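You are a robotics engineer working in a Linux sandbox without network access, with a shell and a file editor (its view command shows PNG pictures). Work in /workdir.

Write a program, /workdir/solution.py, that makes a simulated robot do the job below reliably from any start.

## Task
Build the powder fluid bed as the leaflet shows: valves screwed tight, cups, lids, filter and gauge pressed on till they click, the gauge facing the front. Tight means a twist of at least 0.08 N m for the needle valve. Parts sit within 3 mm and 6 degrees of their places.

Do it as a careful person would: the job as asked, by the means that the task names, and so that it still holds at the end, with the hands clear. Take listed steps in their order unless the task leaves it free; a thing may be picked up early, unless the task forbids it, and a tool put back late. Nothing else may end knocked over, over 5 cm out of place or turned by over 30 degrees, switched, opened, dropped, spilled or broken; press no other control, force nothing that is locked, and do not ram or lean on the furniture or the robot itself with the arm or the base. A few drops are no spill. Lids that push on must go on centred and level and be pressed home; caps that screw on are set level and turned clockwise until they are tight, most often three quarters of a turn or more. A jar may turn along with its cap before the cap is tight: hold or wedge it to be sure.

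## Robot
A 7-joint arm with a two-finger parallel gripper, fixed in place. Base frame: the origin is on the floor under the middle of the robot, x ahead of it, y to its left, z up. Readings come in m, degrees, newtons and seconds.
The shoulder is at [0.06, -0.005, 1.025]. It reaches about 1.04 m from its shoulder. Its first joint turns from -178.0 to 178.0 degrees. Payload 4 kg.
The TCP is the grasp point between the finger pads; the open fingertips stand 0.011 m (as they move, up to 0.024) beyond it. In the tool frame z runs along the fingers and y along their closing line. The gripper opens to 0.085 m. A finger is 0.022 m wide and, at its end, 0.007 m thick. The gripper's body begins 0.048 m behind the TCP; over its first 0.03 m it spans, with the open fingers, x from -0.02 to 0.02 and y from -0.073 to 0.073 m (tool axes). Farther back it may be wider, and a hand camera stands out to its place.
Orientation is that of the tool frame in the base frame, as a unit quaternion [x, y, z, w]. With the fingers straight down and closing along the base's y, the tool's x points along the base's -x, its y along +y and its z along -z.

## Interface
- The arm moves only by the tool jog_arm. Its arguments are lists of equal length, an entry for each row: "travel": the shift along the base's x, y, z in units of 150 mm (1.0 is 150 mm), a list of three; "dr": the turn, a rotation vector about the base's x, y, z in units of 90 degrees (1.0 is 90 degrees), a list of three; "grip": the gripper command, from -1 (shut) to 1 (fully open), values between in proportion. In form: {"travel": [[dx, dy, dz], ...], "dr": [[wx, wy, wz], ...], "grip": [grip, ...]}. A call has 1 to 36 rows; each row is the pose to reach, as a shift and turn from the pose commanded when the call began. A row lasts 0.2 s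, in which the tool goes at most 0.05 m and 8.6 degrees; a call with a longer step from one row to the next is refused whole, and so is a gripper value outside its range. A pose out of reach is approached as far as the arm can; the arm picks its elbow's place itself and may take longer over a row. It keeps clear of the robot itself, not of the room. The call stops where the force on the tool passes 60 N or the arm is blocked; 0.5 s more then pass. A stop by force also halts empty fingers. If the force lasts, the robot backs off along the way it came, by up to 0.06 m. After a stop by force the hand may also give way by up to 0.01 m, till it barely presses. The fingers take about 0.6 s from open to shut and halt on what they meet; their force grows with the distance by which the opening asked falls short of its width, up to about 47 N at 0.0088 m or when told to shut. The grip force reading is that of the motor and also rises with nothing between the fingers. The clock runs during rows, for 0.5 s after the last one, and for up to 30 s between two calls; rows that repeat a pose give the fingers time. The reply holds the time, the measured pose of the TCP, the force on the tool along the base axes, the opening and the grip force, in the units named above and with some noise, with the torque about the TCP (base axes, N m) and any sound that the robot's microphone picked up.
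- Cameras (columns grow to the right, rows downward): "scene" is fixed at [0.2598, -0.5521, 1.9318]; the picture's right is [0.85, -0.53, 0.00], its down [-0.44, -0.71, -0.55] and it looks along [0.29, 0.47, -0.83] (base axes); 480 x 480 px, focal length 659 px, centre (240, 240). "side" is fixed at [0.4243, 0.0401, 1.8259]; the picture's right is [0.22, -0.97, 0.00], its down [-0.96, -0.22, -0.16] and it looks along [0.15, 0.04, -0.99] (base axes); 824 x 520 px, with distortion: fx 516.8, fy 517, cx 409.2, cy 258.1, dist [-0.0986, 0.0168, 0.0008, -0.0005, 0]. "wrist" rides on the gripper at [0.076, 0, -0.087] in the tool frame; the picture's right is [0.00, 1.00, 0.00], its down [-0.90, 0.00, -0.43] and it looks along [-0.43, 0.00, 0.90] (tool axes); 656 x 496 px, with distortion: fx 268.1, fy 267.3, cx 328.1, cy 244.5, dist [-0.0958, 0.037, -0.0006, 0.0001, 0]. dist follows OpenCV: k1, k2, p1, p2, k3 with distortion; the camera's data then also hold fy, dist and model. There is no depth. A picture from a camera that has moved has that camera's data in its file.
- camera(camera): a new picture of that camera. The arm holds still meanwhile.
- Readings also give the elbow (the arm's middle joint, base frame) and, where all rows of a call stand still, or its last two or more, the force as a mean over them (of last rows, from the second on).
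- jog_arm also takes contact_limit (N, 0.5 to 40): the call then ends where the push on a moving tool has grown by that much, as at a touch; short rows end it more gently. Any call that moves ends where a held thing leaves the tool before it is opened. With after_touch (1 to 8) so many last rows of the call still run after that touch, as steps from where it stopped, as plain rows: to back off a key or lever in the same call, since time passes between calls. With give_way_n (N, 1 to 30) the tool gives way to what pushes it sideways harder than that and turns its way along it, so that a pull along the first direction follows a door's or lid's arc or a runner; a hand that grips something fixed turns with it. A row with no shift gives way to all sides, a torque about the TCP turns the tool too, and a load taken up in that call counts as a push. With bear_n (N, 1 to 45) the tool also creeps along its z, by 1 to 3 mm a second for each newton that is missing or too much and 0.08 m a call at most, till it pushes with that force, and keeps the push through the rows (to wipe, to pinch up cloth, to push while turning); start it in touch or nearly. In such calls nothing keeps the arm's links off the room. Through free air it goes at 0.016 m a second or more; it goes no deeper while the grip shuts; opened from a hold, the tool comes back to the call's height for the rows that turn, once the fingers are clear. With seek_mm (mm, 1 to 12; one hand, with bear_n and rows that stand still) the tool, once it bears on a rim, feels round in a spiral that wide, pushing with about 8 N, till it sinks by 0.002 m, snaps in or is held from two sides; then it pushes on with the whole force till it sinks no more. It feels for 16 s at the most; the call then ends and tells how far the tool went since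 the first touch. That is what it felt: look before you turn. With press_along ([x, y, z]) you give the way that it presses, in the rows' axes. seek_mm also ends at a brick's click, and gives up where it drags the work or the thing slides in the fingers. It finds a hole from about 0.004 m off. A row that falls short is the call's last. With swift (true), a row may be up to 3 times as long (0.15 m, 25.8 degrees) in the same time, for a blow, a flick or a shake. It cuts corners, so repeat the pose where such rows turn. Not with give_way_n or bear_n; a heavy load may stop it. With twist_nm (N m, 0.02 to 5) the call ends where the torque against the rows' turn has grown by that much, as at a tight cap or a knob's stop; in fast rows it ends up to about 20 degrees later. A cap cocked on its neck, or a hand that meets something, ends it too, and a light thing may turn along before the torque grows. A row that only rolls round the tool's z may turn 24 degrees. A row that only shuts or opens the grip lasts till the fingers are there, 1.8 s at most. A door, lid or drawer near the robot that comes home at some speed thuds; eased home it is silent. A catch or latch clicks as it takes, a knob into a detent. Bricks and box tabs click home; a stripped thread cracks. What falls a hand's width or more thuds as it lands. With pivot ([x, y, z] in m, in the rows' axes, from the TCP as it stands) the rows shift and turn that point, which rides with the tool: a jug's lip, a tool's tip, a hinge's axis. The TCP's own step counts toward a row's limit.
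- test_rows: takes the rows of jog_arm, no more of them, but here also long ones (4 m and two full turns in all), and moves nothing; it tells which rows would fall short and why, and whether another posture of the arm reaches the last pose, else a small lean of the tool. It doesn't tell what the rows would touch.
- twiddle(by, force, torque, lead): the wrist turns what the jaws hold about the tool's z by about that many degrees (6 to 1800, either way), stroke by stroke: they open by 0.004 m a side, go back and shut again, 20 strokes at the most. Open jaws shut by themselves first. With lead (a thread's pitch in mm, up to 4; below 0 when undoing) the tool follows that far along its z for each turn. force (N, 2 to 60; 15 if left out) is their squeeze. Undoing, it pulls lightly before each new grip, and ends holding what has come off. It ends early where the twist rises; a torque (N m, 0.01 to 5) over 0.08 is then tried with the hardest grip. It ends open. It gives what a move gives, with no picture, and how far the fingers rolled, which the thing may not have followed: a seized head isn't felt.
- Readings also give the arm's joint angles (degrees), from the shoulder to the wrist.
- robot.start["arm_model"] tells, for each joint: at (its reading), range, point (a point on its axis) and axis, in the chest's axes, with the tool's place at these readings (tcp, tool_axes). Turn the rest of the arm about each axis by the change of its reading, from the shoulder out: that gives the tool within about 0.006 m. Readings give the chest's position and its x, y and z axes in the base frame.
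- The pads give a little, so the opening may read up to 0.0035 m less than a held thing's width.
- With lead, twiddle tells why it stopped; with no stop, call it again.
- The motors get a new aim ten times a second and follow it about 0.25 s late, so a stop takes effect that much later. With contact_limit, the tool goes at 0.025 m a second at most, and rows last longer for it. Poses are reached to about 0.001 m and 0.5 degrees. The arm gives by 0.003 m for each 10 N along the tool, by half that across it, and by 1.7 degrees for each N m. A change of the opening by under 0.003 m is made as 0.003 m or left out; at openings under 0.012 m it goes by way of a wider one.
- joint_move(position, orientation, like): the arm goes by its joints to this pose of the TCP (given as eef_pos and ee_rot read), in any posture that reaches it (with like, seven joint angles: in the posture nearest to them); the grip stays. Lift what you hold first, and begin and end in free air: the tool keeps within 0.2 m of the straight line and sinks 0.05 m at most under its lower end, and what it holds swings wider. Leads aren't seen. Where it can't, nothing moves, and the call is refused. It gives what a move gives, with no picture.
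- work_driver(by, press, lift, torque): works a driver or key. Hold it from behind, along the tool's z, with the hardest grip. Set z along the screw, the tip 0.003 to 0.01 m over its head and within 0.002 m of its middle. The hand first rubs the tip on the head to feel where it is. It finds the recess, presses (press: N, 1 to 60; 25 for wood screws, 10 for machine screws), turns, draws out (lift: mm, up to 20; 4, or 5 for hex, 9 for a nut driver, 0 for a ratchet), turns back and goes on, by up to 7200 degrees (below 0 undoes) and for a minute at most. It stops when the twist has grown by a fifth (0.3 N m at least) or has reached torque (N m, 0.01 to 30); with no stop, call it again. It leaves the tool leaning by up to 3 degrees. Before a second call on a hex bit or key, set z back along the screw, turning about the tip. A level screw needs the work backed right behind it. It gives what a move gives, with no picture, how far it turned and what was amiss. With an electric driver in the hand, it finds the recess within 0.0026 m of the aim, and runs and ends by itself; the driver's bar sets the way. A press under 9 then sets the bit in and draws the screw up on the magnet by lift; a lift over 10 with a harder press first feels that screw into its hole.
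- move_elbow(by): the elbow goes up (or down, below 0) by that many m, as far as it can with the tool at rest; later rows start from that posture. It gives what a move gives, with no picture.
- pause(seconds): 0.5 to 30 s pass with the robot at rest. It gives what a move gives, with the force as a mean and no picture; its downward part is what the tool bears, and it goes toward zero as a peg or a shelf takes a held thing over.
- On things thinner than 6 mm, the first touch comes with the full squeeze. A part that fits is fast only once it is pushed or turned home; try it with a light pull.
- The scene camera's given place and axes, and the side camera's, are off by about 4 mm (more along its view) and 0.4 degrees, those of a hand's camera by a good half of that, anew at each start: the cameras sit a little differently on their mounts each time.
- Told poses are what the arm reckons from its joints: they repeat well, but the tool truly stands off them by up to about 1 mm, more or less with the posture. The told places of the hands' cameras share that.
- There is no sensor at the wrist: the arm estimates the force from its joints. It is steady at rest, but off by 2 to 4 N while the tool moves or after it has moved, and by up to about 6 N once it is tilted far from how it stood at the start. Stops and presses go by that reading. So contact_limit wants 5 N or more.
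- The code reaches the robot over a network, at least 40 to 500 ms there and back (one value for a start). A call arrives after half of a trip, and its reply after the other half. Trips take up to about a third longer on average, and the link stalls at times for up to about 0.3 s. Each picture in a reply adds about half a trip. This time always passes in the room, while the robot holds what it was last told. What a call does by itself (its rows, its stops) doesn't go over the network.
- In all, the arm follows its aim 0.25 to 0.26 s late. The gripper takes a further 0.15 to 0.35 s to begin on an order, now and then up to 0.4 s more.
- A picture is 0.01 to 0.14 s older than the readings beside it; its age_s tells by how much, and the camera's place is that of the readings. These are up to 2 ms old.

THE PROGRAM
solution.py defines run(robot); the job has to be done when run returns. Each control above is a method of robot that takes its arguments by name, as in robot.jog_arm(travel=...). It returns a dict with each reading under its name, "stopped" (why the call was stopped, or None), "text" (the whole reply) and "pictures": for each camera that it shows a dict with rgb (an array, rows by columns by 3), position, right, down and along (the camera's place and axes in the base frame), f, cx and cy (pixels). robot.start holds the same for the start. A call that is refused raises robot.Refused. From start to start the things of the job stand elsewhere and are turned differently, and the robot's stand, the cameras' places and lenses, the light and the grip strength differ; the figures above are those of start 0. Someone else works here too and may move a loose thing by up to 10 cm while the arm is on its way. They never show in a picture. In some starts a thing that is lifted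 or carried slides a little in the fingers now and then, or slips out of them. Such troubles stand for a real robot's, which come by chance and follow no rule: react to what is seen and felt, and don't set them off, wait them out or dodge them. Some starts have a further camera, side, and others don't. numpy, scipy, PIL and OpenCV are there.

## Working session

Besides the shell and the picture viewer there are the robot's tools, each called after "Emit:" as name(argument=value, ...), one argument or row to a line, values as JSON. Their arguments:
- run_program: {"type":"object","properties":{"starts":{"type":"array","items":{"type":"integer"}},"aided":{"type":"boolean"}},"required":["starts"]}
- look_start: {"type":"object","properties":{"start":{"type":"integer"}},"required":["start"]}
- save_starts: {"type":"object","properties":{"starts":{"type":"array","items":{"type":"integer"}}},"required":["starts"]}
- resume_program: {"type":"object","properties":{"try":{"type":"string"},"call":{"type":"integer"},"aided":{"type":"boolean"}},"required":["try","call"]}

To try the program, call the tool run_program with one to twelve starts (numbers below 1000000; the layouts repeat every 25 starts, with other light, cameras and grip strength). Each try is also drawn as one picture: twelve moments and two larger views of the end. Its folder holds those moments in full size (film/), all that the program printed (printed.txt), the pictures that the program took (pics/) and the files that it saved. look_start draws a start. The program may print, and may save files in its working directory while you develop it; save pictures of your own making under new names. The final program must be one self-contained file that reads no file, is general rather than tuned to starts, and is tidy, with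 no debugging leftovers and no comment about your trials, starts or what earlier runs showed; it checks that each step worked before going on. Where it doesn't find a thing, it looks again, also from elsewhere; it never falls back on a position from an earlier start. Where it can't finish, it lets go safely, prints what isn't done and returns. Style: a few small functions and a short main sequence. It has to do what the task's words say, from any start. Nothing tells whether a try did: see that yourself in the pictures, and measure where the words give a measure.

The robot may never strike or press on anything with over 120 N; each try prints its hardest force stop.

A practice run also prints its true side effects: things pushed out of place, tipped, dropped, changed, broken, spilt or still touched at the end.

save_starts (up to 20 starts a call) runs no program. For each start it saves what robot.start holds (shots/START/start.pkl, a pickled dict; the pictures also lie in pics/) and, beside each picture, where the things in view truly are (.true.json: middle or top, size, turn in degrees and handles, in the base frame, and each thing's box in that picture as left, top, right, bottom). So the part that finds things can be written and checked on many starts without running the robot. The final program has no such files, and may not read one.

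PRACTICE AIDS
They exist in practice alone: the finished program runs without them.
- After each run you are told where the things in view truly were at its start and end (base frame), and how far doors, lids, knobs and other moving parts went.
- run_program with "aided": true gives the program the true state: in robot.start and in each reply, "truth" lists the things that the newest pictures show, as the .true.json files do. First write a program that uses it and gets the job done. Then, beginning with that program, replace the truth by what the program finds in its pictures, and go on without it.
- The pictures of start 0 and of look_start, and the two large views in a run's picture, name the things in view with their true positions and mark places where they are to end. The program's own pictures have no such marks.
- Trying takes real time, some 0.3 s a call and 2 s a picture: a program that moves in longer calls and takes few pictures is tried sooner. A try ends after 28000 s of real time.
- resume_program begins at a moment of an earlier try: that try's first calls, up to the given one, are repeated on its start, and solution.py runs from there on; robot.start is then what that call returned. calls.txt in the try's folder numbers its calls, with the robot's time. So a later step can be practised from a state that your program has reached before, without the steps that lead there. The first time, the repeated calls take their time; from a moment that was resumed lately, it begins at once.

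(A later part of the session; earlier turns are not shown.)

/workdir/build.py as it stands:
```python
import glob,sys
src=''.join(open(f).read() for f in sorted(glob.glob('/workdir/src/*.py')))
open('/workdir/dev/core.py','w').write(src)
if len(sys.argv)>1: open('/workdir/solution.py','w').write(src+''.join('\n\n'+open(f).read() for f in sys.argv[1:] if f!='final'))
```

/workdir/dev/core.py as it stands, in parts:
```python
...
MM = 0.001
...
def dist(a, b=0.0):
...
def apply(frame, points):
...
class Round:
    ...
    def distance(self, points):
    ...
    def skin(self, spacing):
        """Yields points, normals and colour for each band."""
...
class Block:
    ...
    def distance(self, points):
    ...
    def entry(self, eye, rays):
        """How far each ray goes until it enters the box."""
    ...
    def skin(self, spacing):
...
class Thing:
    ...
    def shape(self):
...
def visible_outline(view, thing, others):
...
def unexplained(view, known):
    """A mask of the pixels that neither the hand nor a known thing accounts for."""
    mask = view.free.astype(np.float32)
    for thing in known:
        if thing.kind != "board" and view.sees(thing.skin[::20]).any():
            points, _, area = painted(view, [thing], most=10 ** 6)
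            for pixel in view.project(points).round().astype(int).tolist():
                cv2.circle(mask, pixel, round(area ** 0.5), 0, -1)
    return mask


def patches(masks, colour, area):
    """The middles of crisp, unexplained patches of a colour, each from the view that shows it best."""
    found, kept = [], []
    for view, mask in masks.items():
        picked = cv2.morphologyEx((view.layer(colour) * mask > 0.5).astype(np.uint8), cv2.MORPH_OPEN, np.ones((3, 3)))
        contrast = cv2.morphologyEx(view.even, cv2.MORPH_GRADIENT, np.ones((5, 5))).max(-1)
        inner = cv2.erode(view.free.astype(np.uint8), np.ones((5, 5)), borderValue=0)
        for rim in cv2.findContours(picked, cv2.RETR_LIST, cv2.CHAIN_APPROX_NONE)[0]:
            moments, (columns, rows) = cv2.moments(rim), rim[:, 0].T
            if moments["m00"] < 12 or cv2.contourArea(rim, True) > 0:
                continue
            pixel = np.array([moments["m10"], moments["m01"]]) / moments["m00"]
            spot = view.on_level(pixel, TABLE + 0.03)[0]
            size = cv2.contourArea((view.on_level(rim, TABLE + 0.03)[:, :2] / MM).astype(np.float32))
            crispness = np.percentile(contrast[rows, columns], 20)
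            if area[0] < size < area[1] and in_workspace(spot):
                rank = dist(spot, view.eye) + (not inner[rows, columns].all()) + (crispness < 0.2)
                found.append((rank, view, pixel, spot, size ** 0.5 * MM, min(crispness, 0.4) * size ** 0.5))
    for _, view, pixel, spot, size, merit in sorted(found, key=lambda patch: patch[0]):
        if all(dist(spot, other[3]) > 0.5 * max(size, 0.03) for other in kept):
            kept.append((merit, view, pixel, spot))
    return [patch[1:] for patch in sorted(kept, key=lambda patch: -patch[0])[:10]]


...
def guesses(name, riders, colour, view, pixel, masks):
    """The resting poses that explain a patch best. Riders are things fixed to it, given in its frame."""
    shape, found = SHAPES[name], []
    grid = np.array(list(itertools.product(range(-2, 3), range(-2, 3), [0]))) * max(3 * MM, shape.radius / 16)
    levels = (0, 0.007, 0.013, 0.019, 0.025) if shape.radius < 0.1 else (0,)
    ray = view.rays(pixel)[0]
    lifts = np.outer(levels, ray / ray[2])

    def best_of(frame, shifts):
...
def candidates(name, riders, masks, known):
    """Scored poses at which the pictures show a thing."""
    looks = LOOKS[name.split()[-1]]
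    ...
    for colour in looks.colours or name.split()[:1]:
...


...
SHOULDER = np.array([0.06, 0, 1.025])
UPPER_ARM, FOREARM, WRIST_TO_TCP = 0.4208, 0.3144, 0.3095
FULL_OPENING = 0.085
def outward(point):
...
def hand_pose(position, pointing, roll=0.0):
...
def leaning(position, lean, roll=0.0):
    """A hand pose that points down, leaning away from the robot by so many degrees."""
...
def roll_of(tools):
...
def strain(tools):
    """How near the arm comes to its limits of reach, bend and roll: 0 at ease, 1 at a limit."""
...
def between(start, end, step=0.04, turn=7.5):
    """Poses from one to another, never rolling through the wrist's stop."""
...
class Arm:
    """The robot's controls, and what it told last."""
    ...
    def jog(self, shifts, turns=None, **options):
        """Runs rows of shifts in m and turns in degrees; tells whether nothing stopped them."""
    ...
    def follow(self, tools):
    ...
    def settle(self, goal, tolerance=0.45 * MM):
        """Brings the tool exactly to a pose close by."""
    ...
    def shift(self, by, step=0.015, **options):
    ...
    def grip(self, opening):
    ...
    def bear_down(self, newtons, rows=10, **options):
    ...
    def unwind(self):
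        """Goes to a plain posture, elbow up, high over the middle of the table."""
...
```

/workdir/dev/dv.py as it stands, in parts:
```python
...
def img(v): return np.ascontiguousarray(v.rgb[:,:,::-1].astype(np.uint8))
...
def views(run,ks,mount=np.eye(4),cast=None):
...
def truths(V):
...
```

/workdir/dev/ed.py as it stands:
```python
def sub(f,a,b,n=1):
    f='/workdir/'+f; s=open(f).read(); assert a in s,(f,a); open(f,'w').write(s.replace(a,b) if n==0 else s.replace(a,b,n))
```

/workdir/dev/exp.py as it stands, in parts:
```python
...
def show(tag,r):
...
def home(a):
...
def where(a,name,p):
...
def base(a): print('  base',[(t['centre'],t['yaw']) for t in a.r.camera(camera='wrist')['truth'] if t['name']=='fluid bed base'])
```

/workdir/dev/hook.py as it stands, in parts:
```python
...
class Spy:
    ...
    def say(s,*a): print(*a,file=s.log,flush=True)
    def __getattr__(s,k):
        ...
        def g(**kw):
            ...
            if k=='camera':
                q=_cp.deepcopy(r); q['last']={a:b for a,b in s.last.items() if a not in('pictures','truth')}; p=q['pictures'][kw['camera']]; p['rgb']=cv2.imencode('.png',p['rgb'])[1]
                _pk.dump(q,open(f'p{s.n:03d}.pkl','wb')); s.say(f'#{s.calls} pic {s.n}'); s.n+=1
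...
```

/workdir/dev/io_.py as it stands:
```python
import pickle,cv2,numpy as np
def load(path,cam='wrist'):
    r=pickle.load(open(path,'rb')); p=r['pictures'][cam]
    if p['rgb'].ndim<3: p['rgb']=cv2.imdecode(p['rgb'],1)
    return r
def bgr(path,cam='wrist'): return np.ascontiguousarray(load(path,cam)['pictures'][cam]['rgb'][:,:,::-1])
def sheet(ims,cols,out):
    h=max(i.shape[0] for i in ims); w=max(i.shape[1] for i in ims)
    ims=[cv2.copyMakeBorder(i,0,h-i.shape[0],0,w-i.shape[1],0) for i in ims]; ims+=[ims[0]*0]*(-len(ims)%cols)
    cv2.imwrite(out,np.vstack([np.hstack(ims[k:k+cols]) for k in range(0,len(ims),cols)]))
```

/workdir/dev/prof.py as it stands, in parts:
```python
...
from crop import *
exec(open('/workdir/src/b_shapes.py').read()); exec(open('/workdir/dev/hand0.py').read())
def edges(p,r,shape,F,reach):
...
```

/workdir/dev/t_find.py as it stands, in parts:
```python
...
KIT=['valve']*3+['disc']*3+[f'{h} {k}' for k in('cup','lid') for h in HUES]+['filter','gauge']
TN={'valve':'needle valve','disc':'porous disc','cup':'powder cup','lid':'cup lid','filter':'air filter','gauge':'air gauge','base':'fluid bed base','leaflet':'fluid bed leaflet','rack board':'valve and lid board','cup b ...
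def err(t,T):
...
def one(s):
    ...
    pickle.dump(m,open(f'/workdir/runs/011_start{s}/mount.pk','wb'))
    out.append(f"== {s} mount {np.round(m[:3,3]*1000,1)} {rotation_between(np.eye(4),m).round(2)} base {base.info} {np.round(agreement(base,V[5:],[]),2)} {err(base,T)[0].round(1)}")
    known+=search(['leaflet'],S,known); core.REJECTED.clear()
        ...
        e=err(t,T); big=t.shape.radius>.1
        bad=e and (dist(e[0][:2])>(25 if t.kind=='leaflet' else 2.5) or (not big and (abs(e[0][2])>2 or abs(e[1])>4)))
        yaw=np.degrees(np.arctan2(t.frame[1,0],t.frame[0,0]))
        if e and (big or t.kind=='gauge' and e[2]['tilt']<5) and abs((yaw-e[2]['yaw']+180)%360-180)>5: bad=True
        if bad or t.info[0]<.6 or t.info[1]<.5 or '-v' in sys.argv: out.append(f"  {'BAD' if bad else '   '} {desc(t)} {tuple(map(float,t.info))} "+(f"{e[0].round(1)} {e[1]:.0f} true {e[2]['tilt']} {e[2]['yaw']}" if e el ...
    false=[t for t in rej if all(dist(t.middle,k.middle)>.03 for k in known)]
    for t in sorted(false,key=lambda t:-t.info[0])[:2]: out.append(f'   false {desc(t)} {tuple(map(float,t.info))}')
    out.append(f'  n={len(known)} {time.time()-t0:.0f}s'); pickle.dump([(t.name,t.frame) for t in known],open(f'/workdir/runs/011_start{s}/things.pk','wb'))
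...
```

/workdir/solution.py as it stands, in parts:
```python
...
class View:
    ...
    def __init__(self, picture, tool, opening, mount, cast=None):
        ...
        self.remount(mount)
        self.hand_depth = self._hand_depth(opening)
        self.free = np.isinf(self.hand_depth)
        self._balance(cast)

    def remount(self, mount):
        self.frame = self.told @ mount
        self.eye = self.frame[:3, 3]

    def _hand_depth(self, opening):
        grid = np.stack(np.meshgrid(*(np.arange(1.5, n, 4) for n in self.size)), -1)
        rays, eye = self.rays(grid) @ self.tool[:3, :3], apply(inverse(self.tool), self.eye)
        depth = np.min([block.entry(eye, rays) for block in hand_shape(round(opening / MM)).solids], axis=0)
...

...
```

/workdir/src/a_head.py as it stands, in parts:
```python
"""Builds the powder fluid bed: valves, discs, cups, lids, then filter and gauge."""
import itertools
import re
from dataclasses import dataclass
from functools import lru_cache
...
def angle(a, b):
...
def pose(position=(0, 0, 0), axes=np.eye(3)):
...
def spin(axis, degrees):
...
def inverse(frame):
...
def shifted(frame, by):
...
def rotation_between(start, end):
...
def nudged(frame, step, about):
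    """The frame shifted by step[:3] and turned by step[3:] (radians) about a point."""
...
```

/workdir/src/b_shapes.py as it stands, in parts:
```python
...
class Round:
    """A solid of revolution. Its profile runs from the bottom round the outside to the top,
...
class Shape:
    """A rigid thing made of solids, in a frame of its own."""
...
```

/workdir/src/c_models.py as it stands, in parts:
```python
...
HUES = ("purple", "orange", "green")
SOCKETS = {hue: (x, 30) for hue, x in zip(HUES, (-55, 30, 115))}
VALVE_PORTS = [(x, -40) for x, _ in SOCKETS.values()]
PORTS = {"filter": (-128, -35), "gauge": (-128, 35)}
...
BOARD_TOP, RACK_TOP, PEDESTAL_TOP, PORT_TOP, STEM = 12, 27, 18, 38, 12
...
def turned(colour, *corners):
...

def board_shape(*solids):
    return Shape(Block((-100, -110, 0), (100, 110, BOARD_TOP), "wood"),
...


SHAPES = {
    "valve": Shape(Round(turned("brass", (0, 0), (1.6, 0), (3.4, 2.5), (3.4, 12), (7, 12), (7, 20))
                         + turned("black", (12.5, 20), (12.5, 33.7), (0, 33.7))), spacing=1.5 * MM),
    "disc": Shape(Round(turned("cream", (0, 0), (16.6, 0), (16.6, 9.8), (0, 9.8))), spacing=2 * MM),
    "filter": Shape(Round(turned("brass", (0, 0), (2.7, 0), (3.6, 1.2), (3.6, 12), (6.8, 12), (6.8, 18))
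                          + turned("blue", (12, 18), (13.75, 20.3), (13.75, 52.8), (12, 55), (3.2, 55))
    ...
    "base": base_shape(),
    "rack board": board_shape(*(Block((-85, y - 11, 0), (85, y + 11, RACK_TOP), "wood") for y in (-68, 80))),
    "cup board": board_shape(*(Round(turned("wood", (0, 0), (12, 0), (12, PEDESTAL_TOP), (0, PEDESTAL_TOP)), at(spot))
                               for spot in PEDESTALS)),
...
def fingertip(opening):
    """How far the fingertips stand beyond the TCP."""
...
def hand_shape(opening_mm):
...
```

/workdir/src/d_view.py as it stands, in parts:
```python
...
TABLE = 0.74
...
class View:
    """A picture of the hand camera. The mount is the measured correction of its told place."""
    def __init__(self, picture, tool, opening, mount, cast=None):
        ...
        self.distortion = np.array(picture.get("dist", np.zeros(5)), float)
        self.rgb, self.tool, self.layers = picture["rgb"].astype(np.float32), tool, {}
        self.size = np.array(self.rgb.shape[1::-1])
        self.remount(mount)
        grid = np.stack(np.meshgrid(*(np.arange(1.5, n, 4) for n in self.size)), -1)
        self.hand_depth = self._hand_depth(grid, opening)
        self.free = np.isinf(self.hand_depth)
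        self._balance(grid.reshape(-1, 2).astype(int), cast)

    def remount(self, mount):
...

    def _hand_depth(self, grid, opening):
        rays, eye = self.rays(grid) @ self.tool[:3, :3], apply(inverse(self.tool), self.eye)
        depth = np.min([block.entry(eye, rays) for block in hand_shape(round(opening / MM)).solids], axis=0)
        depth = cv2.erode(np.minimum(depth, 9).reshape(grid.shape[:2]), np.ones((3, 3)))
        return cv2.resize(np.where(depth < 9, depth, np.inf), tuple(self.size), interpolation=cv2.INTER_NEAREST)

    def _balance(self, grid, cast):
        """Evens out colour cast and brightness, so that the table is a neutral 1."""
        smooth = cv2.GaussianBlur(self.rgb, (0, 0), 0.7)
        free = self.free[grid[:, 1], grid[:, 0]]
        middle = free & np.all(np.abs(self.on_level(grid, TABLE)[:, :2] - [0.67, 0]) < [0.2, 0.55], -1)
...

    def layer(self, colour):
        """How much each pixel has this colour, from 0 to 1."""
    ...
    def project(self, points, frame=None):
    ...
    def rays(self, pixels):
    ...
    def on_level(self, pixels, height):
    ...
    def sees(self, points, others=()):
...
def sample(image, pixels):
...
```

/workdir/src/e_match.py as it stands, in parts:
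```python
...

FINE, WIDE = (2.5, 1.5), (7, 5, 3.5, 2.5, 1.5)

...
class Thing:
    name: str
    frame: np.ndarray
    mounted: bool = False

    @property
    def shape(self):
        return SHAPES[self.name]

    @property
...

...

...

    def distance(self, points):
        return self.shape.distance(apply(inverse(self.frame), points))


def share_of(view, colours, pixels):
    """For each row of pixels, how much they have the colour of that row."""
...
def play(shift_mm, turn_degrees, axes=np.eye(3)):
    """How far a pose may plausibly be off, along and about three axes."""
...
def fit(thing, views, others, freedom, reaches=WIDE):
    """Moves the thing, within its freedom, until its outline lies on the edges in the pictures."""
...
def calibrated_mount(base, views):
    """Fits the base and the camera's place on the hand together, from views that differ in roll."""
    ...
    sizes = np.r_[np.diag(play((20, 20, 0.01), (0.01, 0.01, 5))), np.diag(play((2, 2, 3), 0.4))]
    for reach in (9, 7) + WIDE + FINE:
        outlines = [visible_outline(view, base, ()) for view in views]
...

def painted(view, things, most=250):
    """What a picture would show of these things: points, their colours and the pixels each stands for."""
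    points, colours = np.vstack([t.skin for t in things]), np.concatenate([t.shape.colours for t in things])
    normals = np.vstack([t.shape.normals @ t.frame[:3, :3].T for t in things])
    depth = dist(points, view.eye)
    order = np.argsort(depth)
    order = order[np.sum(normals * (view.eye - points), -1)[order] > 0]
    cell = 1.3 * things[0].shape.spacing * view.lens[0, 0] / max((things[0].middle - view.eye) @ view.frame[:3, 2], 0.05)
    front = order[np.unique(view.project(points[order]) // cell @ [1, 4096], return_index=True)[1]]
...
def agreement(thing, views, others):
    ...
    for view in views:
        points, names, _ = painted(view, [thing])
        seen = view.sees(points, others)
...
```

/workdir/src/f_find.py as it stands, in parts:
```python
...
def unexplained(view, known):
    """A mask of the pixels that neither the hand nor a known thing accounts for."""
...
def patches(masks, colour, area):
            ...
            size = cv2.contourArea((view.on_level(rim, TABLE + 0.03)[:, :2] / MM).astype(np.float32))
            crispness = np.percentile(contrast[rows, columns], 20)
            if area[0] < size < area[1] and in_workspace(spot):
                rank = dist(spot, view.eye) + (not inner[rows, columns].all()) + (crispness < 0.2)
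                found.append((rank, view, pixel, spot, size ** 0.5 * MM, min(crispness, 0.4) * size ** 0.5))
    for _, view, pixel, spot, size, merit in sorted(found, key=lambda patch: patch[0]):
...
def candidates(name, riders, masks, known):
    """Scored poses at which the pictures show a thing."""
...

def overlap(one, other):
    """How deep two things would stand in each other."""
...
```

```bash
cd /workdir; python3 - <<'E'
import sys,re; sys.path.insert(0,'/workdir/dev')
from ed import sub
f='src/f_find.py'
sub(f,'''min(crispness, 0.4) * size ** 0.5))''','crispness))')
sub(f,'''            crispness = np.percentile(contrast[rows, columns], 20)
''','''            crispness = np.percentile(contrast[rows, columns], 20) * min(size / area[0], 2)
''')
sub(f,'(crispness < 0.2)','(crispness < 0.5)')
s=open('/workdir/'+f).read()
a=s.index('def overlap(')
s=s[:a]+'''def crowds(one, other):
    """Whether two things would stand in each other."""
    if dist(one.middle, other.middle) > one.shape.radius + other.shape.radius:
        return False
    return max(np.mean(a.distance(b.skin[::3]) < 1.5 * MM) for a, b in ((one, other), (other, one))) > 0.15


def search(names, views, known, riders=()):
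    """Finds as many of the named things as the pictures show, besides those known."""
    names, found = list(names), []
    for kinds in ("base", "leaflet", "cup lid filter", "disc", "gauge valve", "board"):
        wanted = sorted({name for name in names if name.split()[-1] in kinds.split()})
        masks = {view: unexplained(view, known + found) for view in views} if wanted else {}
        scored = [entry for name in wanted for entry in candidates(name, riders, masks, known + found)]
        rivals = []
        for _, thing in sorted(scored, key=lambda entry: -entry[0]):
            if thing.name in names and not any(crowds(thing, other) for other in rivals):
                names.remove(thing.name)
                rivals.append(thing)
            else:
                REJECTED.append(thing)
        found += rivals
    return found
REJECTED = []
'''
open('/workdir/'+f,'w').write(s)
s=open('/workdir/dev/t_find.py').read()
s=s.replace("dist(e[0][:2])>(25 if t.kind=='leaflet' else 2.5) or (not big and (abs(e[0][2])>2 or abs(e[1])>4))","dist(e[0][:2])>(45 if t.kind=='leaflet' else 3) or (not big and (abs(e[0][2])>3 or abs(e[1])>9))").replace("t.info[0]<.6 or t.info[1]<.5","t.info[0]<(.7 if not big else .5) or t.info[1]<.5").replace("base {base.info}","base {tuple(map(float,base.info))}").replace("[:2]: out.append(f'   false","[:1]: out.append(f'   false")
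open('/workdir/dev/t_find.py','w').write(s)
E
python3 build.py; cd dev; time python3 t_find.py
```

```text
== 28 mount [-1.  -0.9 -1.6] [0.22 0.15 0.12] base (0.78, 0.79, 2088.0, 4.0) [0.88 0.84 1.  ] [ 0.3 -0.  -0. ]
   false gauge       [1036.4   40.2  772.3] tilt 98 yaw -124 (0.57, 0.57, 95.0, 2.0)
  n=18 54s
== 30 mount [1.8 1.7 5.7] [-0.02  0.09 -0.1 ] base (0.74, 0.73, 1416.0, 3.0) [0.93 0.87 1.  ] [ 0.   0.9 -0. ]
  BAD disc        [495.2 158.2 749.8] tilt 14 yaw -1 (1.0, 0.99, 602.0, 1.0) [ -4.8  -0.8 -13.2] 14 true 0 13.0
  BAD disc        [468.5 284.1 749.2] tilt 15 yaw -1 (1.0, 0.97, 586.0, 1.0) [ -2.5  -3.9 -13.8] 15 true 0 13.0
  BAD disc        [483.5 224.7 760.9] tilt 10 yaw 5 (0.88, 0.86, 514.0, 2.0) [-1.5  0.7 -2.1] 10 true 0 13.0
   false disc        [471.5 293.2 779.4] tilt 119 yaw -25 (0.78, 0.91, 534.0, 1.0)
  n=18 55s
== 33 mount [-0.7 -0.1 -2.5] [-0.19  0.08 -0.04] base (0.71, 0.75, 2084.0, 4.0) [0.9  0.84 1.  ] [-1.9 -0.1 -0. ]
  BAD leaflet     [821.5  83.8 873. ] tilt 65 yaw -98 (0.33, 0.64, 15914.0, 4.0) [-56.5 -10.2  -0. ] 65 true 0 -91.0
  BAD disc        [559.2 325.  766.7] tilt 17 yaw -1 (0.83, 0.96, 539.0, 3.0) [-1.8 -0.   3.7] 17 true 0 10.0
  BAD valve       [ 549.8 -160.8  757.1] tilt 6 yaw 2 (1.0, 0.93, 332.0, 1.0) [ -4.2   3.2 -14.9] 6 true 0 -95.0
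  BAD rack board  [ 613.1 -226.6  753.5] tilt 0 yaw -93 (0.52, 0.54, 6823.0, 3.0) [-2.9  3.4  0.5] 0 true 0 -95.0
   false gauge       [ 555.1 -172.6  791.7] tilt 6 yaw 86 (0.66, 0.45, 118.0, 1.0)
  n=18 48s
== 34 mount [-1.  -2.7  1.5] [-0.11 -0.07 -0.02] base (0.79, 0.74, 2030.0, 4.0) [0.93 0.85 1.  ] [0.8 0.2 0. ]
   false orange cup  [742.6 445.6 770.9] tilt 88 yaw 146 (0.41, 0.54, 569.0, 2.0)
  n=18 49s
== 35 mount [-0.4  0.7 -2.1] [ 0.23  0.08 -0.01] base (0.82, 0.79, 1735.0, 4.0) [0.89 0.85 1.  ] [-1.4  0.  -0. ]
  BAD leaflet     [829.3  29.4 873. ] tilt 65 yaw 93 (0.55, 0.74, 10248.0, 3.0) [-146.7  -12.6   -0. ] 65 true 0 -88.0
   false valve       [ 798.1 -375.6  777.5] tilt 69 yaw -139 (0.36, 0.55, 167.0, 3.0)
  n=18 51s
== 36 mount [1.6 0.9 1. ] [-0.2  -0.03 -0.04] base (0.84, 0.77, 2249.0, 4.0) [0.9  0.84 1.  ] [-1.2 -0.1  0. ]
  BAD disc        [591.9 480.1 761.5] tilt 9 yaw -6 (0.94, 0.89, 573.0, 2.0) [-1.1  0.1 -1.5] 9 true 0 -10.0
  BAD disc        [579.7 414.2 769.3] tilt 11 yaw 6 (0.64, 0.87, 522.0, 3.0) [-1.3 -0.8  6.3] 11 true 0 -10.0
  BAD valve       [ 565.1 -133.6  769.1] tilt 6 yaw -1 (0.96, 0.88, 359.0, 2.0) [-1.9  2.4 -2.9] 6 true 0 -65.0
  BAD rack board  [ 663.  -156.2  753.5] tilt 0 yaw 115 (0.62, 0.67, 8807.0, 4.0) [9.  4.8 0.5] 0 true 0 -65.0
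   false valve       [ 754.3 -194.9  774.6] tilt 65 yaw -164 (0.43, 0.5, 114.0, 4.0)
  n=18 47s
== 38 mount [ 1.   0.4 -1.4] [-0.24  0.26  0.29] base (0.75, 0.78, 1971.0, 4.0) [0.92 0.84 1.  ] [ 0.7  0.5 -0. ]
      leaflet     [941.1  91.1 873. ] tilt 65 yaw -93 (0.46, 0.7, 11749.0, 3.0) 
   false disc        [ 584.4 -225.3  756. ] tilt 88 yaw -106 (0.52, 0.47, 53.0, 3.0)
  n=18 52s
== 39 mount [ 0.4 -0.1 -4.6] [ 0.2  -0.3   0.08] base (0.67, 0.74, 1891.0, 3.0) [0.86 0.84 1.  ] [-0.3 -1.1 -0. ]
   false gauge       [727.6 -93.9 741.3] tilt 83 yaw 50 (0.65, 0.97, 289.0, 4.0)
  n=17 67s
== 40 mount [-0.  -0.9 -1.6] [0.05 0.44 0.2 ] base (0.81, 0.79, 2258.0, 4.0) [0.89 0.84 1.  ] [-1.   1.8  0. ]
   false valve       [767.7 239.2 751.4] tilt 69 yaw -177 (0.75, 0.97, 95.0, 3.0)
  n=18 46s
== 42 mount [ 1.2 -0.2 -4.4] [-0.06  0.34 -0.05] base (0.6, 0.74, 1952.0, 4.0) [0.89 0.85 1.  ] [ 1.1 -0.7 -0. ]
  BAD valve       [ 524.9 -240.4  766.1] tilt 90 yaw -99 (0.83, 0.8, 316.0, 2.0) [-0.1 -1.4 -1.9] -12 true 102 125.0
  n=18 61s
== 44 mount [-1.3  2.3  0.1] [-0.11 -0.06 -0.16] base (0.78, 0.74, 1837.0, 2.0) [0.9  0.83 1.  ] [-0.1  1.  -0. ]
      leaflet     [884.8  19.8 873. ] tilt 65 yaw -100 (0.37, 0.68, 20430.0, 2.0) [-42.2  -6.2  -0. ] 65 true 0 -97.0
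  BAD rack board  [ 630.  -319.7  753.5] tilt 0 yaw 90 (0.67, 0.56, 6021.0, 3.0) [0.  1.3 0.5] 0 true 0 -90.0
   false disc        [ 716.1 -401.1  759.1] tilt 86 yaw -5 (0.46, 0.59, 188.0, 3.0)
  n=18 52s
== 49 mount [ 0.6 -1.9 -0.8] [-0.25  0.08  0.09] base (0.8, 0.78, 1767.0, 4.0) [0.88 0.85 1.  ] [-1.3 -0.4 -0. ]
  BAD disc        [645.8 386.3 763.6] tilt 10 yaw -9 (0.85, 0.84, 535.0, 3.0) [-1.2 -0.7  0.6] 10 true 0 -13.0
  BAD disc        [615.2 257.4 767.9] tilt 20 yaw -12 (0.77, 0.89, 533.0, 4.0) [-1.8 -0.6  4.9] 20 true 0 -13.0
   false valve       [ 771.6 -387.6  772.8] tilt 61 yaw -157 (0.35, 0.58, 173.0, 3.0)
  n=18 44s
real	5m25.723s
user	9m25.497s
sys	0m3.132s
```

```bash
cd /workdir/dev; cat > /tmp/k.py <<'E'
import sys; sys.path.insert(0,'/workdir/dev')
from dv import *
tiles=[]
for s in (33,44,38):
    m=pickle.load(open(f'/workdir/runs/011_start{s}/mount.pk','rb')); V=views(f'011_start{s}',range(5),m); th=[Thing(*a) for a in pickle.load(open(f'/workdir/runs/011_start{s}/things.pk','rb'))]
    for v in (V[1],V[2],V[3]):
        im=img(v).copy(); L=v.layer('paper')*v.free; im[...,0]=im[...,0]*(1-.7*L)
        for q in v.project(apply(th[1].frame,visible_outline(v,th[1],[])[0])): cv2.circle(im,tuple(q.round().astype(int)),3,(0,0,255),-1)
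        tiles.append(cv2.resize(im[:330],None,fx=.75,fy=.75,interpolation=cv2.INTER_AREA))
sheet(tiles,3,'/workdir/v/a.png')
E
python3 /tmp/k.py
```

```text
(no output)
```

View /workdir/v/a.png

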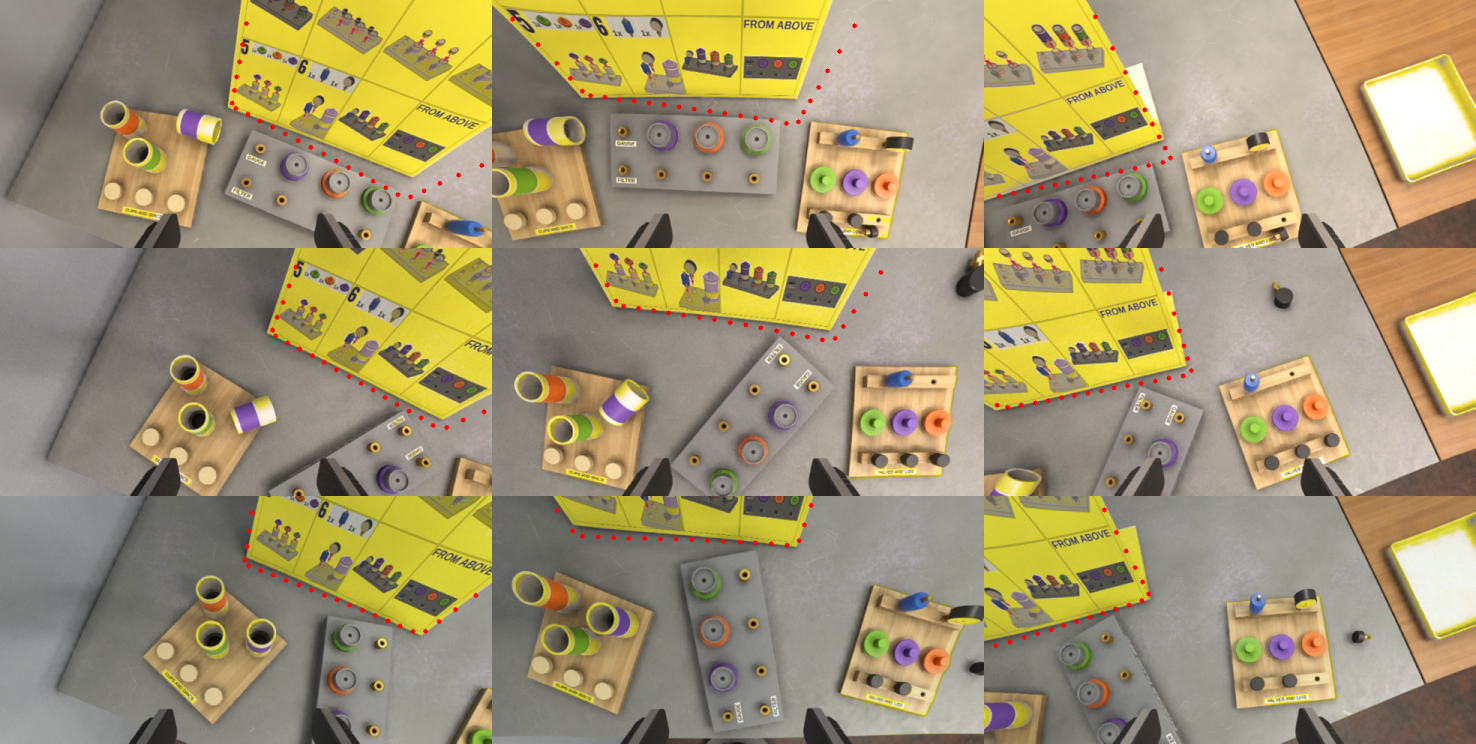

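```bash
cd /workdir; python3 - <<'E'
import sys,re; sys.path.insert(0,'/workdir/dev')
from ed import sub
sub('src/a_head.py','from dataclasses import dataclass','from dataclasses import dataclass, replace')
sub('src/a_head.py','import itertools\n','import copy\nimport itertools\n')
sub('src/b_shapes.py','''    def distance(self, points):
        local = apply(self.back, points)
''','''    def moved(self, frame):
        twin = copy.copy(self)
        twin.frame, twin.back = frame @ self.frame, inverse(frame @ self.frame)
        return twin

    def distance(self, points):
        local = apply(self.back, points)
''')
f='src/e_match.py'
sub(f,'''    name: str
    frame: np.ndarray
    mounted: bool = False

    @property
    def shape(self):
        return SHAPES[self.name]
''','''    """A thing on the table. It has no frame while it is not found; its views show it where it is now."""
    name: str
    frame: np.ndarray = None
    shape: Shape = None
    views: tuple = ()

    def __post_init__(self):
        self.shape = self.shape or SHAPES[self.name]

    def at(self, frame):
        return replace(self, frame=frame)

    @property
    def small(self):
        return self.shape.radius < 0.1
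''')
sub(f,'''def painted(view, things, most=250):
    """What a picture would show of these things: points, their colours and the pixels each stands for."""
    points, colours = np.vstack([t.skin for t in things]), np.concatenate([t.shape.colours for t in things])
    normals = np.vstack([t.shape.normals @ t.frame[:3, :3].T for t in things])
''','''def painted(view, thing, most=250):
    """What a picture would show of a thing: points, their colours and the pixels that each stands for."""
    points, colours, normals = thing.skin, thing.shape.colours, thing.shape.normals @ thing.frame[:3, :3].T
''')
sub(f,'1.3 * things[0].shape.spacing * view.lens[0, 0] / max((things[0].middle','1.3 * thing.shape.spacing * view.lens[0, 0] / max((thing.middle')
sub(f,'painted(view, [thing])','painted(view, thing)')
sub(f,'FINE, WIDE = (2.5, 1.5), (7, 5, 3.5, 2.5, 1.5)','FINE, WIDE, WIDEST = (3.5, 2.5, 1.5, 1.5), (7, 5, 3.5, 2.5, 1.5), (14, 10, 7, 5, 3.5, 2.5, 1.5, 1.5)')
sub(f,'for reach in (9, 7) + WIDE + FINE:','for reach in (9, 7) + WIDE + FINE[2:]:')
f='src/d_view.py'
sub(f,'''        grid = np.stack(np.meshgrid(*(np.arange(1.5, n, 4) for n in self.size)), -1)
        self.hand_depth = self._hand_depth(grid, opening)
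        self.free = np.isinf(self.hand_depth)
        self._balance(grid.reshape(-1, 2).astype(int), cast)
''','''        self.hand_depth = self._hand_depth(opening)
        self.balance(cast)

    @property
    def grid(self):
        return np.stack(np.meshgrid(*(np.arange(1.5, n, 4) for n in self.size)), -1)

    @property
    def free(self):
        return np.isinf(self.hand_depth)
''')
sub(f,'''        self.rgb, self.tool, self.layers = picture["rgb"].astype(np.float32), tool, {}
''','''        self.rgb, self.tool = picture["rgb"], tool
''')
sub(f,'def _hand_depth(self, grid, opening):\n        rays, eye = self.rays(grid)','def _hand_depth(self, opening):\n        rays, eye = self.rays(self.grid)')
sub(f,'.reshape(grid.shape[:2]), np.ones((3, 3)))','.astype(np.float32).reshape(self.grid.shape[:2]), np.ones((3, 3)))')
sub(f,'''    def _balance(self, grid, cast):
        """Evens out colour cast and brightness, so that the table is a neutral 1."""
        smooth = cv2.GaussianBlur(self.rgb, (0, 0), 0.7)
''','''    def cover(self, points):
        """Counts what these points span as a part of the hand."""
        cv2.fillConvexPoly(self.hand_depth, cv2.convexHull(self.project(points).round().astype(np.int32)), 0)
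        self.hand_depth = cv2.erode(self.hand_depth, np.ones((7, 7)))

    def balance(self, cast):
        """Evens out colour cast and brightness, so that the table is a neutral 1."""
        smooth, self.layers = cv2.GaussianBlur(self.rgb.astype(np.float32), (0, 0), 0.7), {}
        grid = self.grid.reshape(-1, 2).astype(int)
''')
sub('src/c_models.py','''def board_shape(*solids):''','''def rack_hole(spot):
    return Round(turned("wood", (0, 20), (6, 20), (6, RACK_TOP + 0.4), (4.2, RACK_TOP + 0.4))
                 + turned("hollow", (0, RACK_TOP + 0.4)), at(spot))


def board_shape(*solids):''')
sub('src/c_models.py','''"wood") for y in (-68, 80))),''','''"wood") for y in (-68, 80)),
                              *map(rack_hole, RACK_HOLES)),''')
E
cat > src/f_find.py <<'E'


# ---------------------------------------------------------------- searching pictures for things

UPRIGHT, LYING, FACE_UP, INVERTED = (spin(X, degrees) for degrees in (0, 90, -90, 180))
ANY, ALL_ROUND, FACING_ROBOT = (0,), range(0, 360, 18), range(-162, -17, 6)
EVIDENCE = {"white": 0.4, "dial": 0.5, "grey": 0.2}


@dataclass
class Looks:
    """How to search for a kind of thing: the colours of its telling patches (none for its own hue), their least
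    and most area in square mm, its resting poses with their headings, and how far it may tilt from them."""
    colours: tuple
    area: tuple
    rests: list
    tilt: float = 0.01
    reaches: tuple = FINE


LOOKS = {
    "base": Looks(("orange",), (150, 7000), [(UPRIGHT, range(0, 360, 5))], reaches=WIDE),
    "leaflet": Looks(("paper",), (15e3, 1e6), [(spin(X, 65), FACING_ROBOT)], reaches=(30, 30, 20) + WIDEST),
    "board": Looks(("wood",), (12e3, 7e4), [(UPRIGHT, FACING_ROBOT)], reaches=WIDEST),
    "cup": Looks((), (150, 4500), [(UPRIGHT, ANY), (LYING, ALL_ROUND), (INVERTED, ANY)], 6),
    "filter": Looks(("blue",), (200, 2500), [(UPRIGHT, ANY), (LYING, ALL_ROUND)], 8),
    "lid": Looks((), (400, 4500), [(UPRIGHT, ANY), (INVERTED, ANY), (spin(X, 139), ALL_ROUND[::2]),
                                   (spin(X, 35), ALL_ROUND[::2])], 6),
    "gauge": Looks(("black", "glare"), (250, 4000), [
        (rest, ALL_ROUND) for rest in (UPRIGHT, LYING, FACE_UP, spin(Y, 112), spin(Y, -112))], 8),
    "valve": Looks(("black",), (150, 2000), [(UPRIGHT, ANY), (LYING, ALL_ROUND), (INVERTED, ANY)], 8),
    "disc": Looks(("cream",), (250, 2500), [(UPRIGHT, ANY), (LYING, ALL_ROUND[:10])], 1.5),
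}


def in_workspace(point):
    return 0.33 < point[0] < 1.15 and abs(point[1]) < 0.7


def unexplained(view, known):
    """A mask of the pixels that neither the hand nor a known thing accounts for."""
    mask = view.free.astype(np.float32)
    for thing in known:
        if thing.kind != "board" and view.sees(thing.skin[::20]).any():
            points, _, area = painted(view, thing, most=10 ** 6)
            for pixel in view.project(points).round().astype(int).tolist():
                cv2.circle(mask, pixel, round(area ** 0.5), 0, -1)
    return mask


def patches(masks, colour, area):
    """The middles of crisp, unexplained patches of a colour, each from the view that shows it best."""
    found, kept = [], []
    for view, mask in masks.items():
        picked = cv2.morphologyEx((view.layer(colour) * mask > 0.5).astype(np.uint8), cv2.MORPH_OPEN, np.ones((3, 3)))
        contrast = cv2.morphologyEx(view.even, cv2.MORPH_GRADIENT, np.ones((5, 5))).max(-1)
        inner = cv2.erode(view.free.astype(np.uint8), np.ones((5, 5)), borderValue=0)
        for rim in cv2.findContours(picked, cv2.RETR_LIST, cv2.CHAIN_APPROX_NONE)[0]:
            moments, (columns, rows) = cv2.moments(rim), rim[:, 0].T
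            if moments["m00"] < 12 or cv2.contourArea(rim, True) > 0:
                continue
            pixel = np.array([moments["m10"], moments["m01"]]) / moments["m00"]
            spot = view.on_level(pixel, TABLE + 0.03)[0]
            size = cv2.contourArea((view.on_level(rim, TABLE + 0.03)[:, :2] / MM).astype(np.float32))
            crispness = np.percentile(contrast[rows, columns], 20) * min(size / area[0], 2)
            if area[0] < size < area[1] and in_workspace(spot):
                rank = dist(spot, view.eye) + (not inner[rows, columns].all()) + (crispness < 0.5)
                found.append((rank, view, pixel, spot, size ** 0.5 * MM, crispness))
    for _, view, pixel, spot, size, crispness in sorted(found, key=lambda patch: patch[0]):
        if all(dist(spot, other[3]) > 0.5 * max(size, 0.03) for other in kept):
            kept.append((crispness, view, pixel, spot))
    return [patch[1:] for patch in sorted(kept, key=lambda patch: -patch[0])[:12]]


def colour_support(masks, thing, shifts):
    """For each shift of a thing: the area in square mm that shows its colours, less that which does not."""
    total, middle = np.zeros(len(shifts)), thing.middle
    for view, mask in masks.items():
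        points, colours, area = painted(view, thing, most=150 if thing.small else 400)
        pixels = view.project(points)[:, None] + view.project(middle + shifts) - view.project(middle)
        weights = np.array([EVIDENCE.get(colour, 1) for colour in colours])[:, None] * sample(mask, pixels)
        scale = (middle - view.eye) @ view.frame[:3, 2] / view.lens[0, 0] / MM
        total += np.sum(weights * (share_of(view, colours, pixels) - 0.35), 0) * area * scale ** 2
    return total / len(masks)


def resting(thing, frame, spot, level=TABLE):
    """The frame shifted so that the thing rests at that level with its middle over the spot."""
    placed = thing.at(frame)
    return shifted(frame, np.r_[(spot - placed.middle)[:2], level - placed.skin[:, 2].min()])


def guesses(thing, colour, view, pixel, masks):
    """The resting poses that explain a patch best."""
    grid = np.array(list(itertools.product(range(-2, 3), range(-2, 3), [0]))) * max(3 * MM, thing.shape.radius / 16)
    ray, found = view.rays(pixel)[0], []
    lifts = np.outer(np.linspace(0, 0.025, 5 if thing.small else 1), ray / ray[2])

    def best_of(frame, shifts):
        support = colour_support(masks, thing.at(frame), shifts)
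        return support.max(), shifted(frame, shifts[support.argmax()])

    def anchored(frame):
        frame = resting(thing, frame, view.on_level(pixel, TABLE + 0.03)[0])
        points, colours, _ = painted(view, thing.at(frame))
        anchor = (points[colours == colour] if colour in colours else points).mean(0)
        return best_of(shifted(frame, view.on_level(pixel, anchor[2])[0] - anchor), np.vstack(grid + lifts[:, None]))

    def climbed(guess, step):
        for _ in range(8):
            turns = [nudged(guess[1], np.r_[0, 0, 0, Z * np.radians(turn)], thing.at(guess[1]).middle)
                     for turn in {0, step, -step}]
            better = max((best_of(frame, grid / 2) for frame in turns), key=lambda other: other[0])
            if better[0] <= guess[0] + 0.005 * abs(guess[0]):
                break
            guess = better
        return guess

    for rest, headings in LOOKS[thing.kind].rests:
        tried, step = [anchored(spin(Z, heading) @ rest) for heading in headings], np.ptp(headings[:2]) / 2
        found += [(guess, step) for before, guess, after in zip(tried[-1:] + tried, tried, tried[1:] + tried)
                  if guess[0] >= max(before[0], after[0], 0)]
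    found = [climbed(*peak) for peak in sorted(found, key=lambda peak: -peak[0][0])[:5]]
    return [frame for support, frame in found if support > 0.6 * max(guess[0] for guess in found)]


def candidates(wanted, masks, known):
    """Scored poses at which the pictures show a thing."""
    looks = LOOKS[wanted.kind]
    freedom = play(4 if wanted.small else (25, 25, 0.01), (looks.tilt, looks.tilt, 8))
    for colour in looks.colours or wanted.name.split()[:1]:
        for view, pixel, spot in patches(masks, colour, looks.area):
            near = sorted((other for other in masks if other is view or other.sees(spot[None])[0]),
                          key=lambda other: (other is not view, dist(other.eye, spot)))[:4]
            for frame in guesses(wanted, colour, view, pixel, {other: masks[other] for other in near[:3]}):
                thing = replace(wanted, frame=frame, views=tuple(near))
                fit(thing, near, known, freedom, looks.reaches)
                edges, colours, _ = agreement(thing, near, known)
                support = colour_support({other: masks[other] for other in near}, thing, np.zeros((1, 3)))[0]
                if (edges > (0.58 if thing.small else 0.35) and colours > 0.42 and len(near) > 1
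                        and thing.skin[:, 2].min() > TABLE - 5 * MM):
                    yield support * edges ** 2, thing


def crowds(one, other):
    """Whether two things would stand in each other."""
    if dist(one.middle, other.middle) > one.shape.radius + other.shape.radius:
        return False
    return max(np.mean(a.distance(b.skin[::3]) < 1.5 * MM) for a, b in ((one, other), (other, one))) > 0.15


def search(missing, views, known):
    """Gives a frame to as many of the missing things as the pictures show."""
    for kinds in ("base", "leaflet", "cup lid filter", "disc", "gauge valve", "board"):
        wanted, found = [thing for thing in missing if thing.kind in kinds.split()], []
        masks = {view: unexplained(view, known) for view in views} if wanted else {}
        scored = [entry for sort in {thing.name: thing for thing in wanted}.values()
                  for entry in candidates(sort, masks, known)]
        for _, candidate in sorted(scored, key=lambda entry: -entry[0]):
            thing = next((t for t in wanted if t.name == candidate.name and t not in found), None)
            if thing and not any(crowds(candidate, other) for other in found):
                thing.frame, thing.views = candidate.frame, candidate.views
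                found.append(thing)
        known = known + found
E
cat > src/h_scene.py <<'E'


# ---------------------------------------------------------------- keeping track of the table

KIT = (["base", "leaflet", "rack board", "cup board", "filter", "gauge"] + 3 * ["valve", "disc"]
       + [f"{hue} {kind}" for hue in HUES for kind in ("cup", "lid")])
HEADROOM = 16 * MM


class Mishap(Exception):
    """A move did not go as planned."""


@dataclass
class Hold:
    """A pose of the tool in a part's frame, and the width between the fingers there."""
    grasp: np.ndarray
    width: float
    cost: float = 0.0


def survey_poses(roll):
    rings = ((0.58, 30, range(44, -45, -22)), (0.47, 12, range(-44, 45, 22)))
    return [leaning(apply(spin(Z, bearing), radius * X) + [SHOULDER[0], 0, 1.03], lean, roll)
            for radius, lean, bearings in rings for bearing in bearings]


def vantage(spot, distance, roll):
    """A hand pose that points at a spot, as steeply as the arm's reach allows."""
    pointings = [leaning(spot, lean)[:3, 2] for lean in range(0, 55, 5)]
    tools = [hand_pose(spot - distance * pointing, pointing, roll) for pointing in pointings]
    return next((tool for tool in tools if strain(tool) < 0.6), tools[-1])


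def levelled(thing):
    """The thing's frame, set exactly upright if it is nearly so."""
    axis = thing.frame[:3, 2]
    if thing.kind == "disc" and axis[2] < -0.5:
        return thing.frame @ pose(2 * thing.shape.middle) @ INVERTED
    return nudged(thing.frame, np.r_[0, 0, 0, np.cross(axis, Z)], thing.middle) if angle(axis, Z) < 7 else thing.frame


def corners_of(shape):
    return np.array([corner for block in shape.solids for corner in itertools.product(*zip(block.low, block.high))])


class Scene:
    """What is known of the things on the table, kept up to date with the hand camera."""

    def __init__(self, arm):
        self.arm, self.things = arm, [Thing(name) for name in KIT]
        self.base, self.leaflet, self.rack = self.things[:3]
        self.mount, self.cast = np.eye(4), None
        self.held, self.hold, self.origin = None, None, None
        self.last_seen = []

    def others(self, thing=None):
        return [other for other in self.things if other.frame is not None and other not in (thing, self.held)]

    def missing(self):
        return [thing for thing in self.things if thing.frame is None]

    def lose(self, thing):
        self.last_seen.append(np.r_[thing.middle[:2], TABLE])
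        thing.frame, thing.views = None, ()

    def raised(self, tool):
        """The pose lifted until hand and load clear all things, and drawn back from the leaflet and into reach."""
        points = corners_of(hand_shape(round(self.arm.width / MM)))
        if self.held:
            points = np.vstack([points, apply(inverse(self.hold.grasp), self.held.shape.points[::10])])
        tops = [thing.skin[:, 2].max() for thing in self.others(self.leaflet)] + [TABLE + 0.085]
        tool = shifted(tool, Z * max(0, max(tops) + HEADROOM - apply(tool, points)[:, 2].min()))
        for _ in range(40):
            clear = self.leaflet.frame is None or apply(inverse(self.leaflet.frame) @ tool, points)[:, 2].min() > 0.012
            beside = not clear and self.leaflet.distance(apply(tool, points)).min() > 0.05
            if (clear or beside) and dist(apply(tool, -WRIST_TO_TCP * Z), SHOULDER) < 0.72:
                break
            tool = shifted(tool, -4 * MM * outward(tool[:3, 3]))
        return tool

    def go(self, *poses):
        rows = [row for start, end in zip((self.arm.tool,) + poses, poses) for row in between(start, end)]
        if not self.arm.follow(rows):
            raise Mishap("the arm was stopped on its way")
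        if self.held and abs(self.arm.width - self.hold.width) > 6 * MM:
            raise Mishap(f"the {self.held.name} slipped from the fingers")

    def travel(self, goal):
        """Goes up, across over everything, and down to the goal."""
        start = self.raised(self.arm.tool)
        self.go(start, *map(self.raised, between(start, self.raised(goal), step=0.03, turn=7)), goal)

    def picture(self):
        picture = self.arm.robot.camera(camera="wrist")["pictures"]["wrist"]
        view = View(picture, self.arm.tool, self.arm.width, self.mount, self.cast)
        if self.held:
            self.measure_hold(view)
            view.cover(self.held.skin)
        return view

    def picture_from(self, tool):
        self.travel(self.raised(tool))
        return self.picture()

    def measure_hold(self, view):
        """Finds how the held part sits between the fingers, where it may have slid downward."""
        freedom, tries = play((3, 0.4, 3), (0.7, 4, 0.7), view.tool[:3, :3]), []
        for slide in (0, 5 * MM, 10 * MM):
            trial = self.held.at(shifted(view.tool @ inverse(self.hold.grasp), -slide * Z))
            fit(trial, [view], (), freedom, WIDEST if slide else WIDE + FINE[2:])
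            edges, colours, _ = agreement(trial, [view], ())
            tries.append((edges + 0.5 * colours - 0.05 * bool(slide), trial.frame))
        self.held.frame = max(tries, key=lambda entry: entry[0])[1]
        self.hold = replace(self.hold, grasp=inverse(self.held.frame) @ view.tool)

    def track(self, thing, view):
        """Follows a thing in a new picture; tells how far it has moved."""
        others = self.others(thing)
        if dist(thing.middle, view.eye) > 0.25 + 2 * thing.shape.radius or not view.sees(thing.skin[::20]).any():
            return 0
        if agreement(thing, [view], others)[2] < (0.6 if thing.small else 0.4):
            return 0
        trial = thing.at(thing.frame)
        fit(trial, [view], others, play((3, 3, 0.01), (0.01, 0.01, 5 if thing.small else 1)))
        edges, colours, _ = agreement(trial, [view], others)
        if edges < (0.5 if thing.small else 0.35) or colours < 0.25:
            self.lose(thing)
            return np.inf
        moved = dist(trial.skin[::20], thing.skin[::20]).max() if not thing.small else dist(trial.middle, thing.middle)
        if moved > 2.5 * MM:
            thing.frame, thing.views = trial.frame, ()
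        thing.views = (view,) + thing.views[:3]
        return moved

    def look(self, focus):
        """Takes a picture and measures one thing closely; tells whether all things are where they were."""
        view = self.picture()
        moved = [self.track(thing, view) for thing in self.others()]
        if focus and focus.frame is not None:
            self.measure(focus, view)
        return max(moved, default=0) < 6 * MM

    def measure(self, thing, view):
        if thing.small:
            tilt = LOOKS[thing.kind].tilt / 2
            fit(thing, {view, *thing.views}, self.others(thing), play(2, (tilt, tilt, 5)), FINE)
            thing.frame = levelled(thing)
        else:
            thing.frame = shifted(levelled(thing), Z * (TABLE - thing.frame[2, 3]))
            fit(thing, [view], self.others(thing), play((2, 2, 0.7), (0.1, 0.1, 1)), FINE)

    def find(self):
        """Searches for what is missing: around where it was last seen, then all over the table."""
        rounds = [[vantage(spot, 0.24, roll) for roll in (-70, 0, 70)] for spot in self.last_seen[:1]]
        for poses in rounds + [survey_poses(0), survey_poses(60)]:
            if self.missing():
                self.search([self.picture_from(tool) for tool in poses])
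        self.last_seen = []

    def search(self, views):
        missing = self.missing()
        search(missing, views, self.others())
        for thing in missing:
            if thing.frame is not None and thing.kind != "leaflet":
                thing.frame = levelled(thing)

    def survey(self):
        """Finds the base, calibrates the camera on it, and finds everything else."""
        for roll in (0, 60, -60):
            views = [self.picture_from(tool) for tool in survey_poses(roll)]
            self.cast = np.median([view.cast for view in views], axis=0)
            for view in views:
                view.balance(self.cast)
            search([self.base, self.leaflet], views, [])
            if self.base.frame is not None:
                close = [self.picture_from(vantage(self.base.middle, 0.13, turn)) for turn in (110, 0, -110)]
                self.mount = calibrated_mount(self.base, close + list(self.base.views))
                for view in views:
                    view.remount(self.mount)
                self.search(views + close)
                return self.find()

    def attach(self, part, seat):
        """Makes a mounted part a piece of the base."""
        solids = self.base.shape.solids + tuple(solid.moved(seat) for solid in part.shape.solids)
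        self.base.shape = Shape(*solids, spacing=3 * MM)
        self.things.remove(part)
E
cat > src/i_plan.py <<'E'


# ---------------------------------------------------------------- planning grips and routes

PITCHES = np.arange(-172.5, 181, 7.5)
ROOMS = ((8 * MM, 0), (5 * MM, 0.5), (3 * MM, 1.5))  # room beside each open finger, and its cost
APPROACH, DETOUR, GOOD_ENOUGH = 35 * MM, 4, 6
DIAL = at((0, 0), 45)
JAWS = {  # a frame whose y is the closing line, the width there, how far past it the fingertips go, and a cost
    "valve": [(at((0, 0), 27), 25, (7, 3.5), 0), (at((0, 0), 17) @ LYING, 33.7, (5,), 3)],
    "disc": [(at((0, 0), 5), 33.2, (0.5, -1, 4), 0)],
    "cup": [(at((0, 0), 54), 49.2, (12, 6), 0), (at((0, 0), 38), 49.2, (8,), 0.7), (at((0, 0), 15), 51, (8,), 2),
            (at((0, 0), 36) @ LYING, 72, (4,), 3)],
    "lid": [(at((0, 0), 19), 17.2, (5, 2.5, 0), 0), (at((0, 0), 9), 51.5, (2, 6), 2)],
    "filter": [(at((0, 0), 44), 27.5, (10, 5), 0), (at((0, 0), 30), 27.5, (6,), 1)],
    "gauge": [(DIAL @ spin(Z, turn), 20, (10, 4), 0) for turn in (0, 180)]
    + [(DIAL @ spin(Y, swing) @ spin(Z, 90), 39.4, (5, 2), 0.8 + 1.5 * (swing % 180 > 0)) for swing in range(0, 360, 30)],
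}
SET_DOWN = {"valve": [LYING], "disc": [UPRIGHT], "cup": [UPRIGHT, LYING], "lid": [UPRIGHT, spin(X, 50)],
            "filter": [LYING], "gauge": [LYING, FACE_UP]}
ENTRY = {"valve": 12, "disc": 4, "cup": 16, "lid": 6, "filter": 12, "gauge": 12}  # how deep a part goes into its seat


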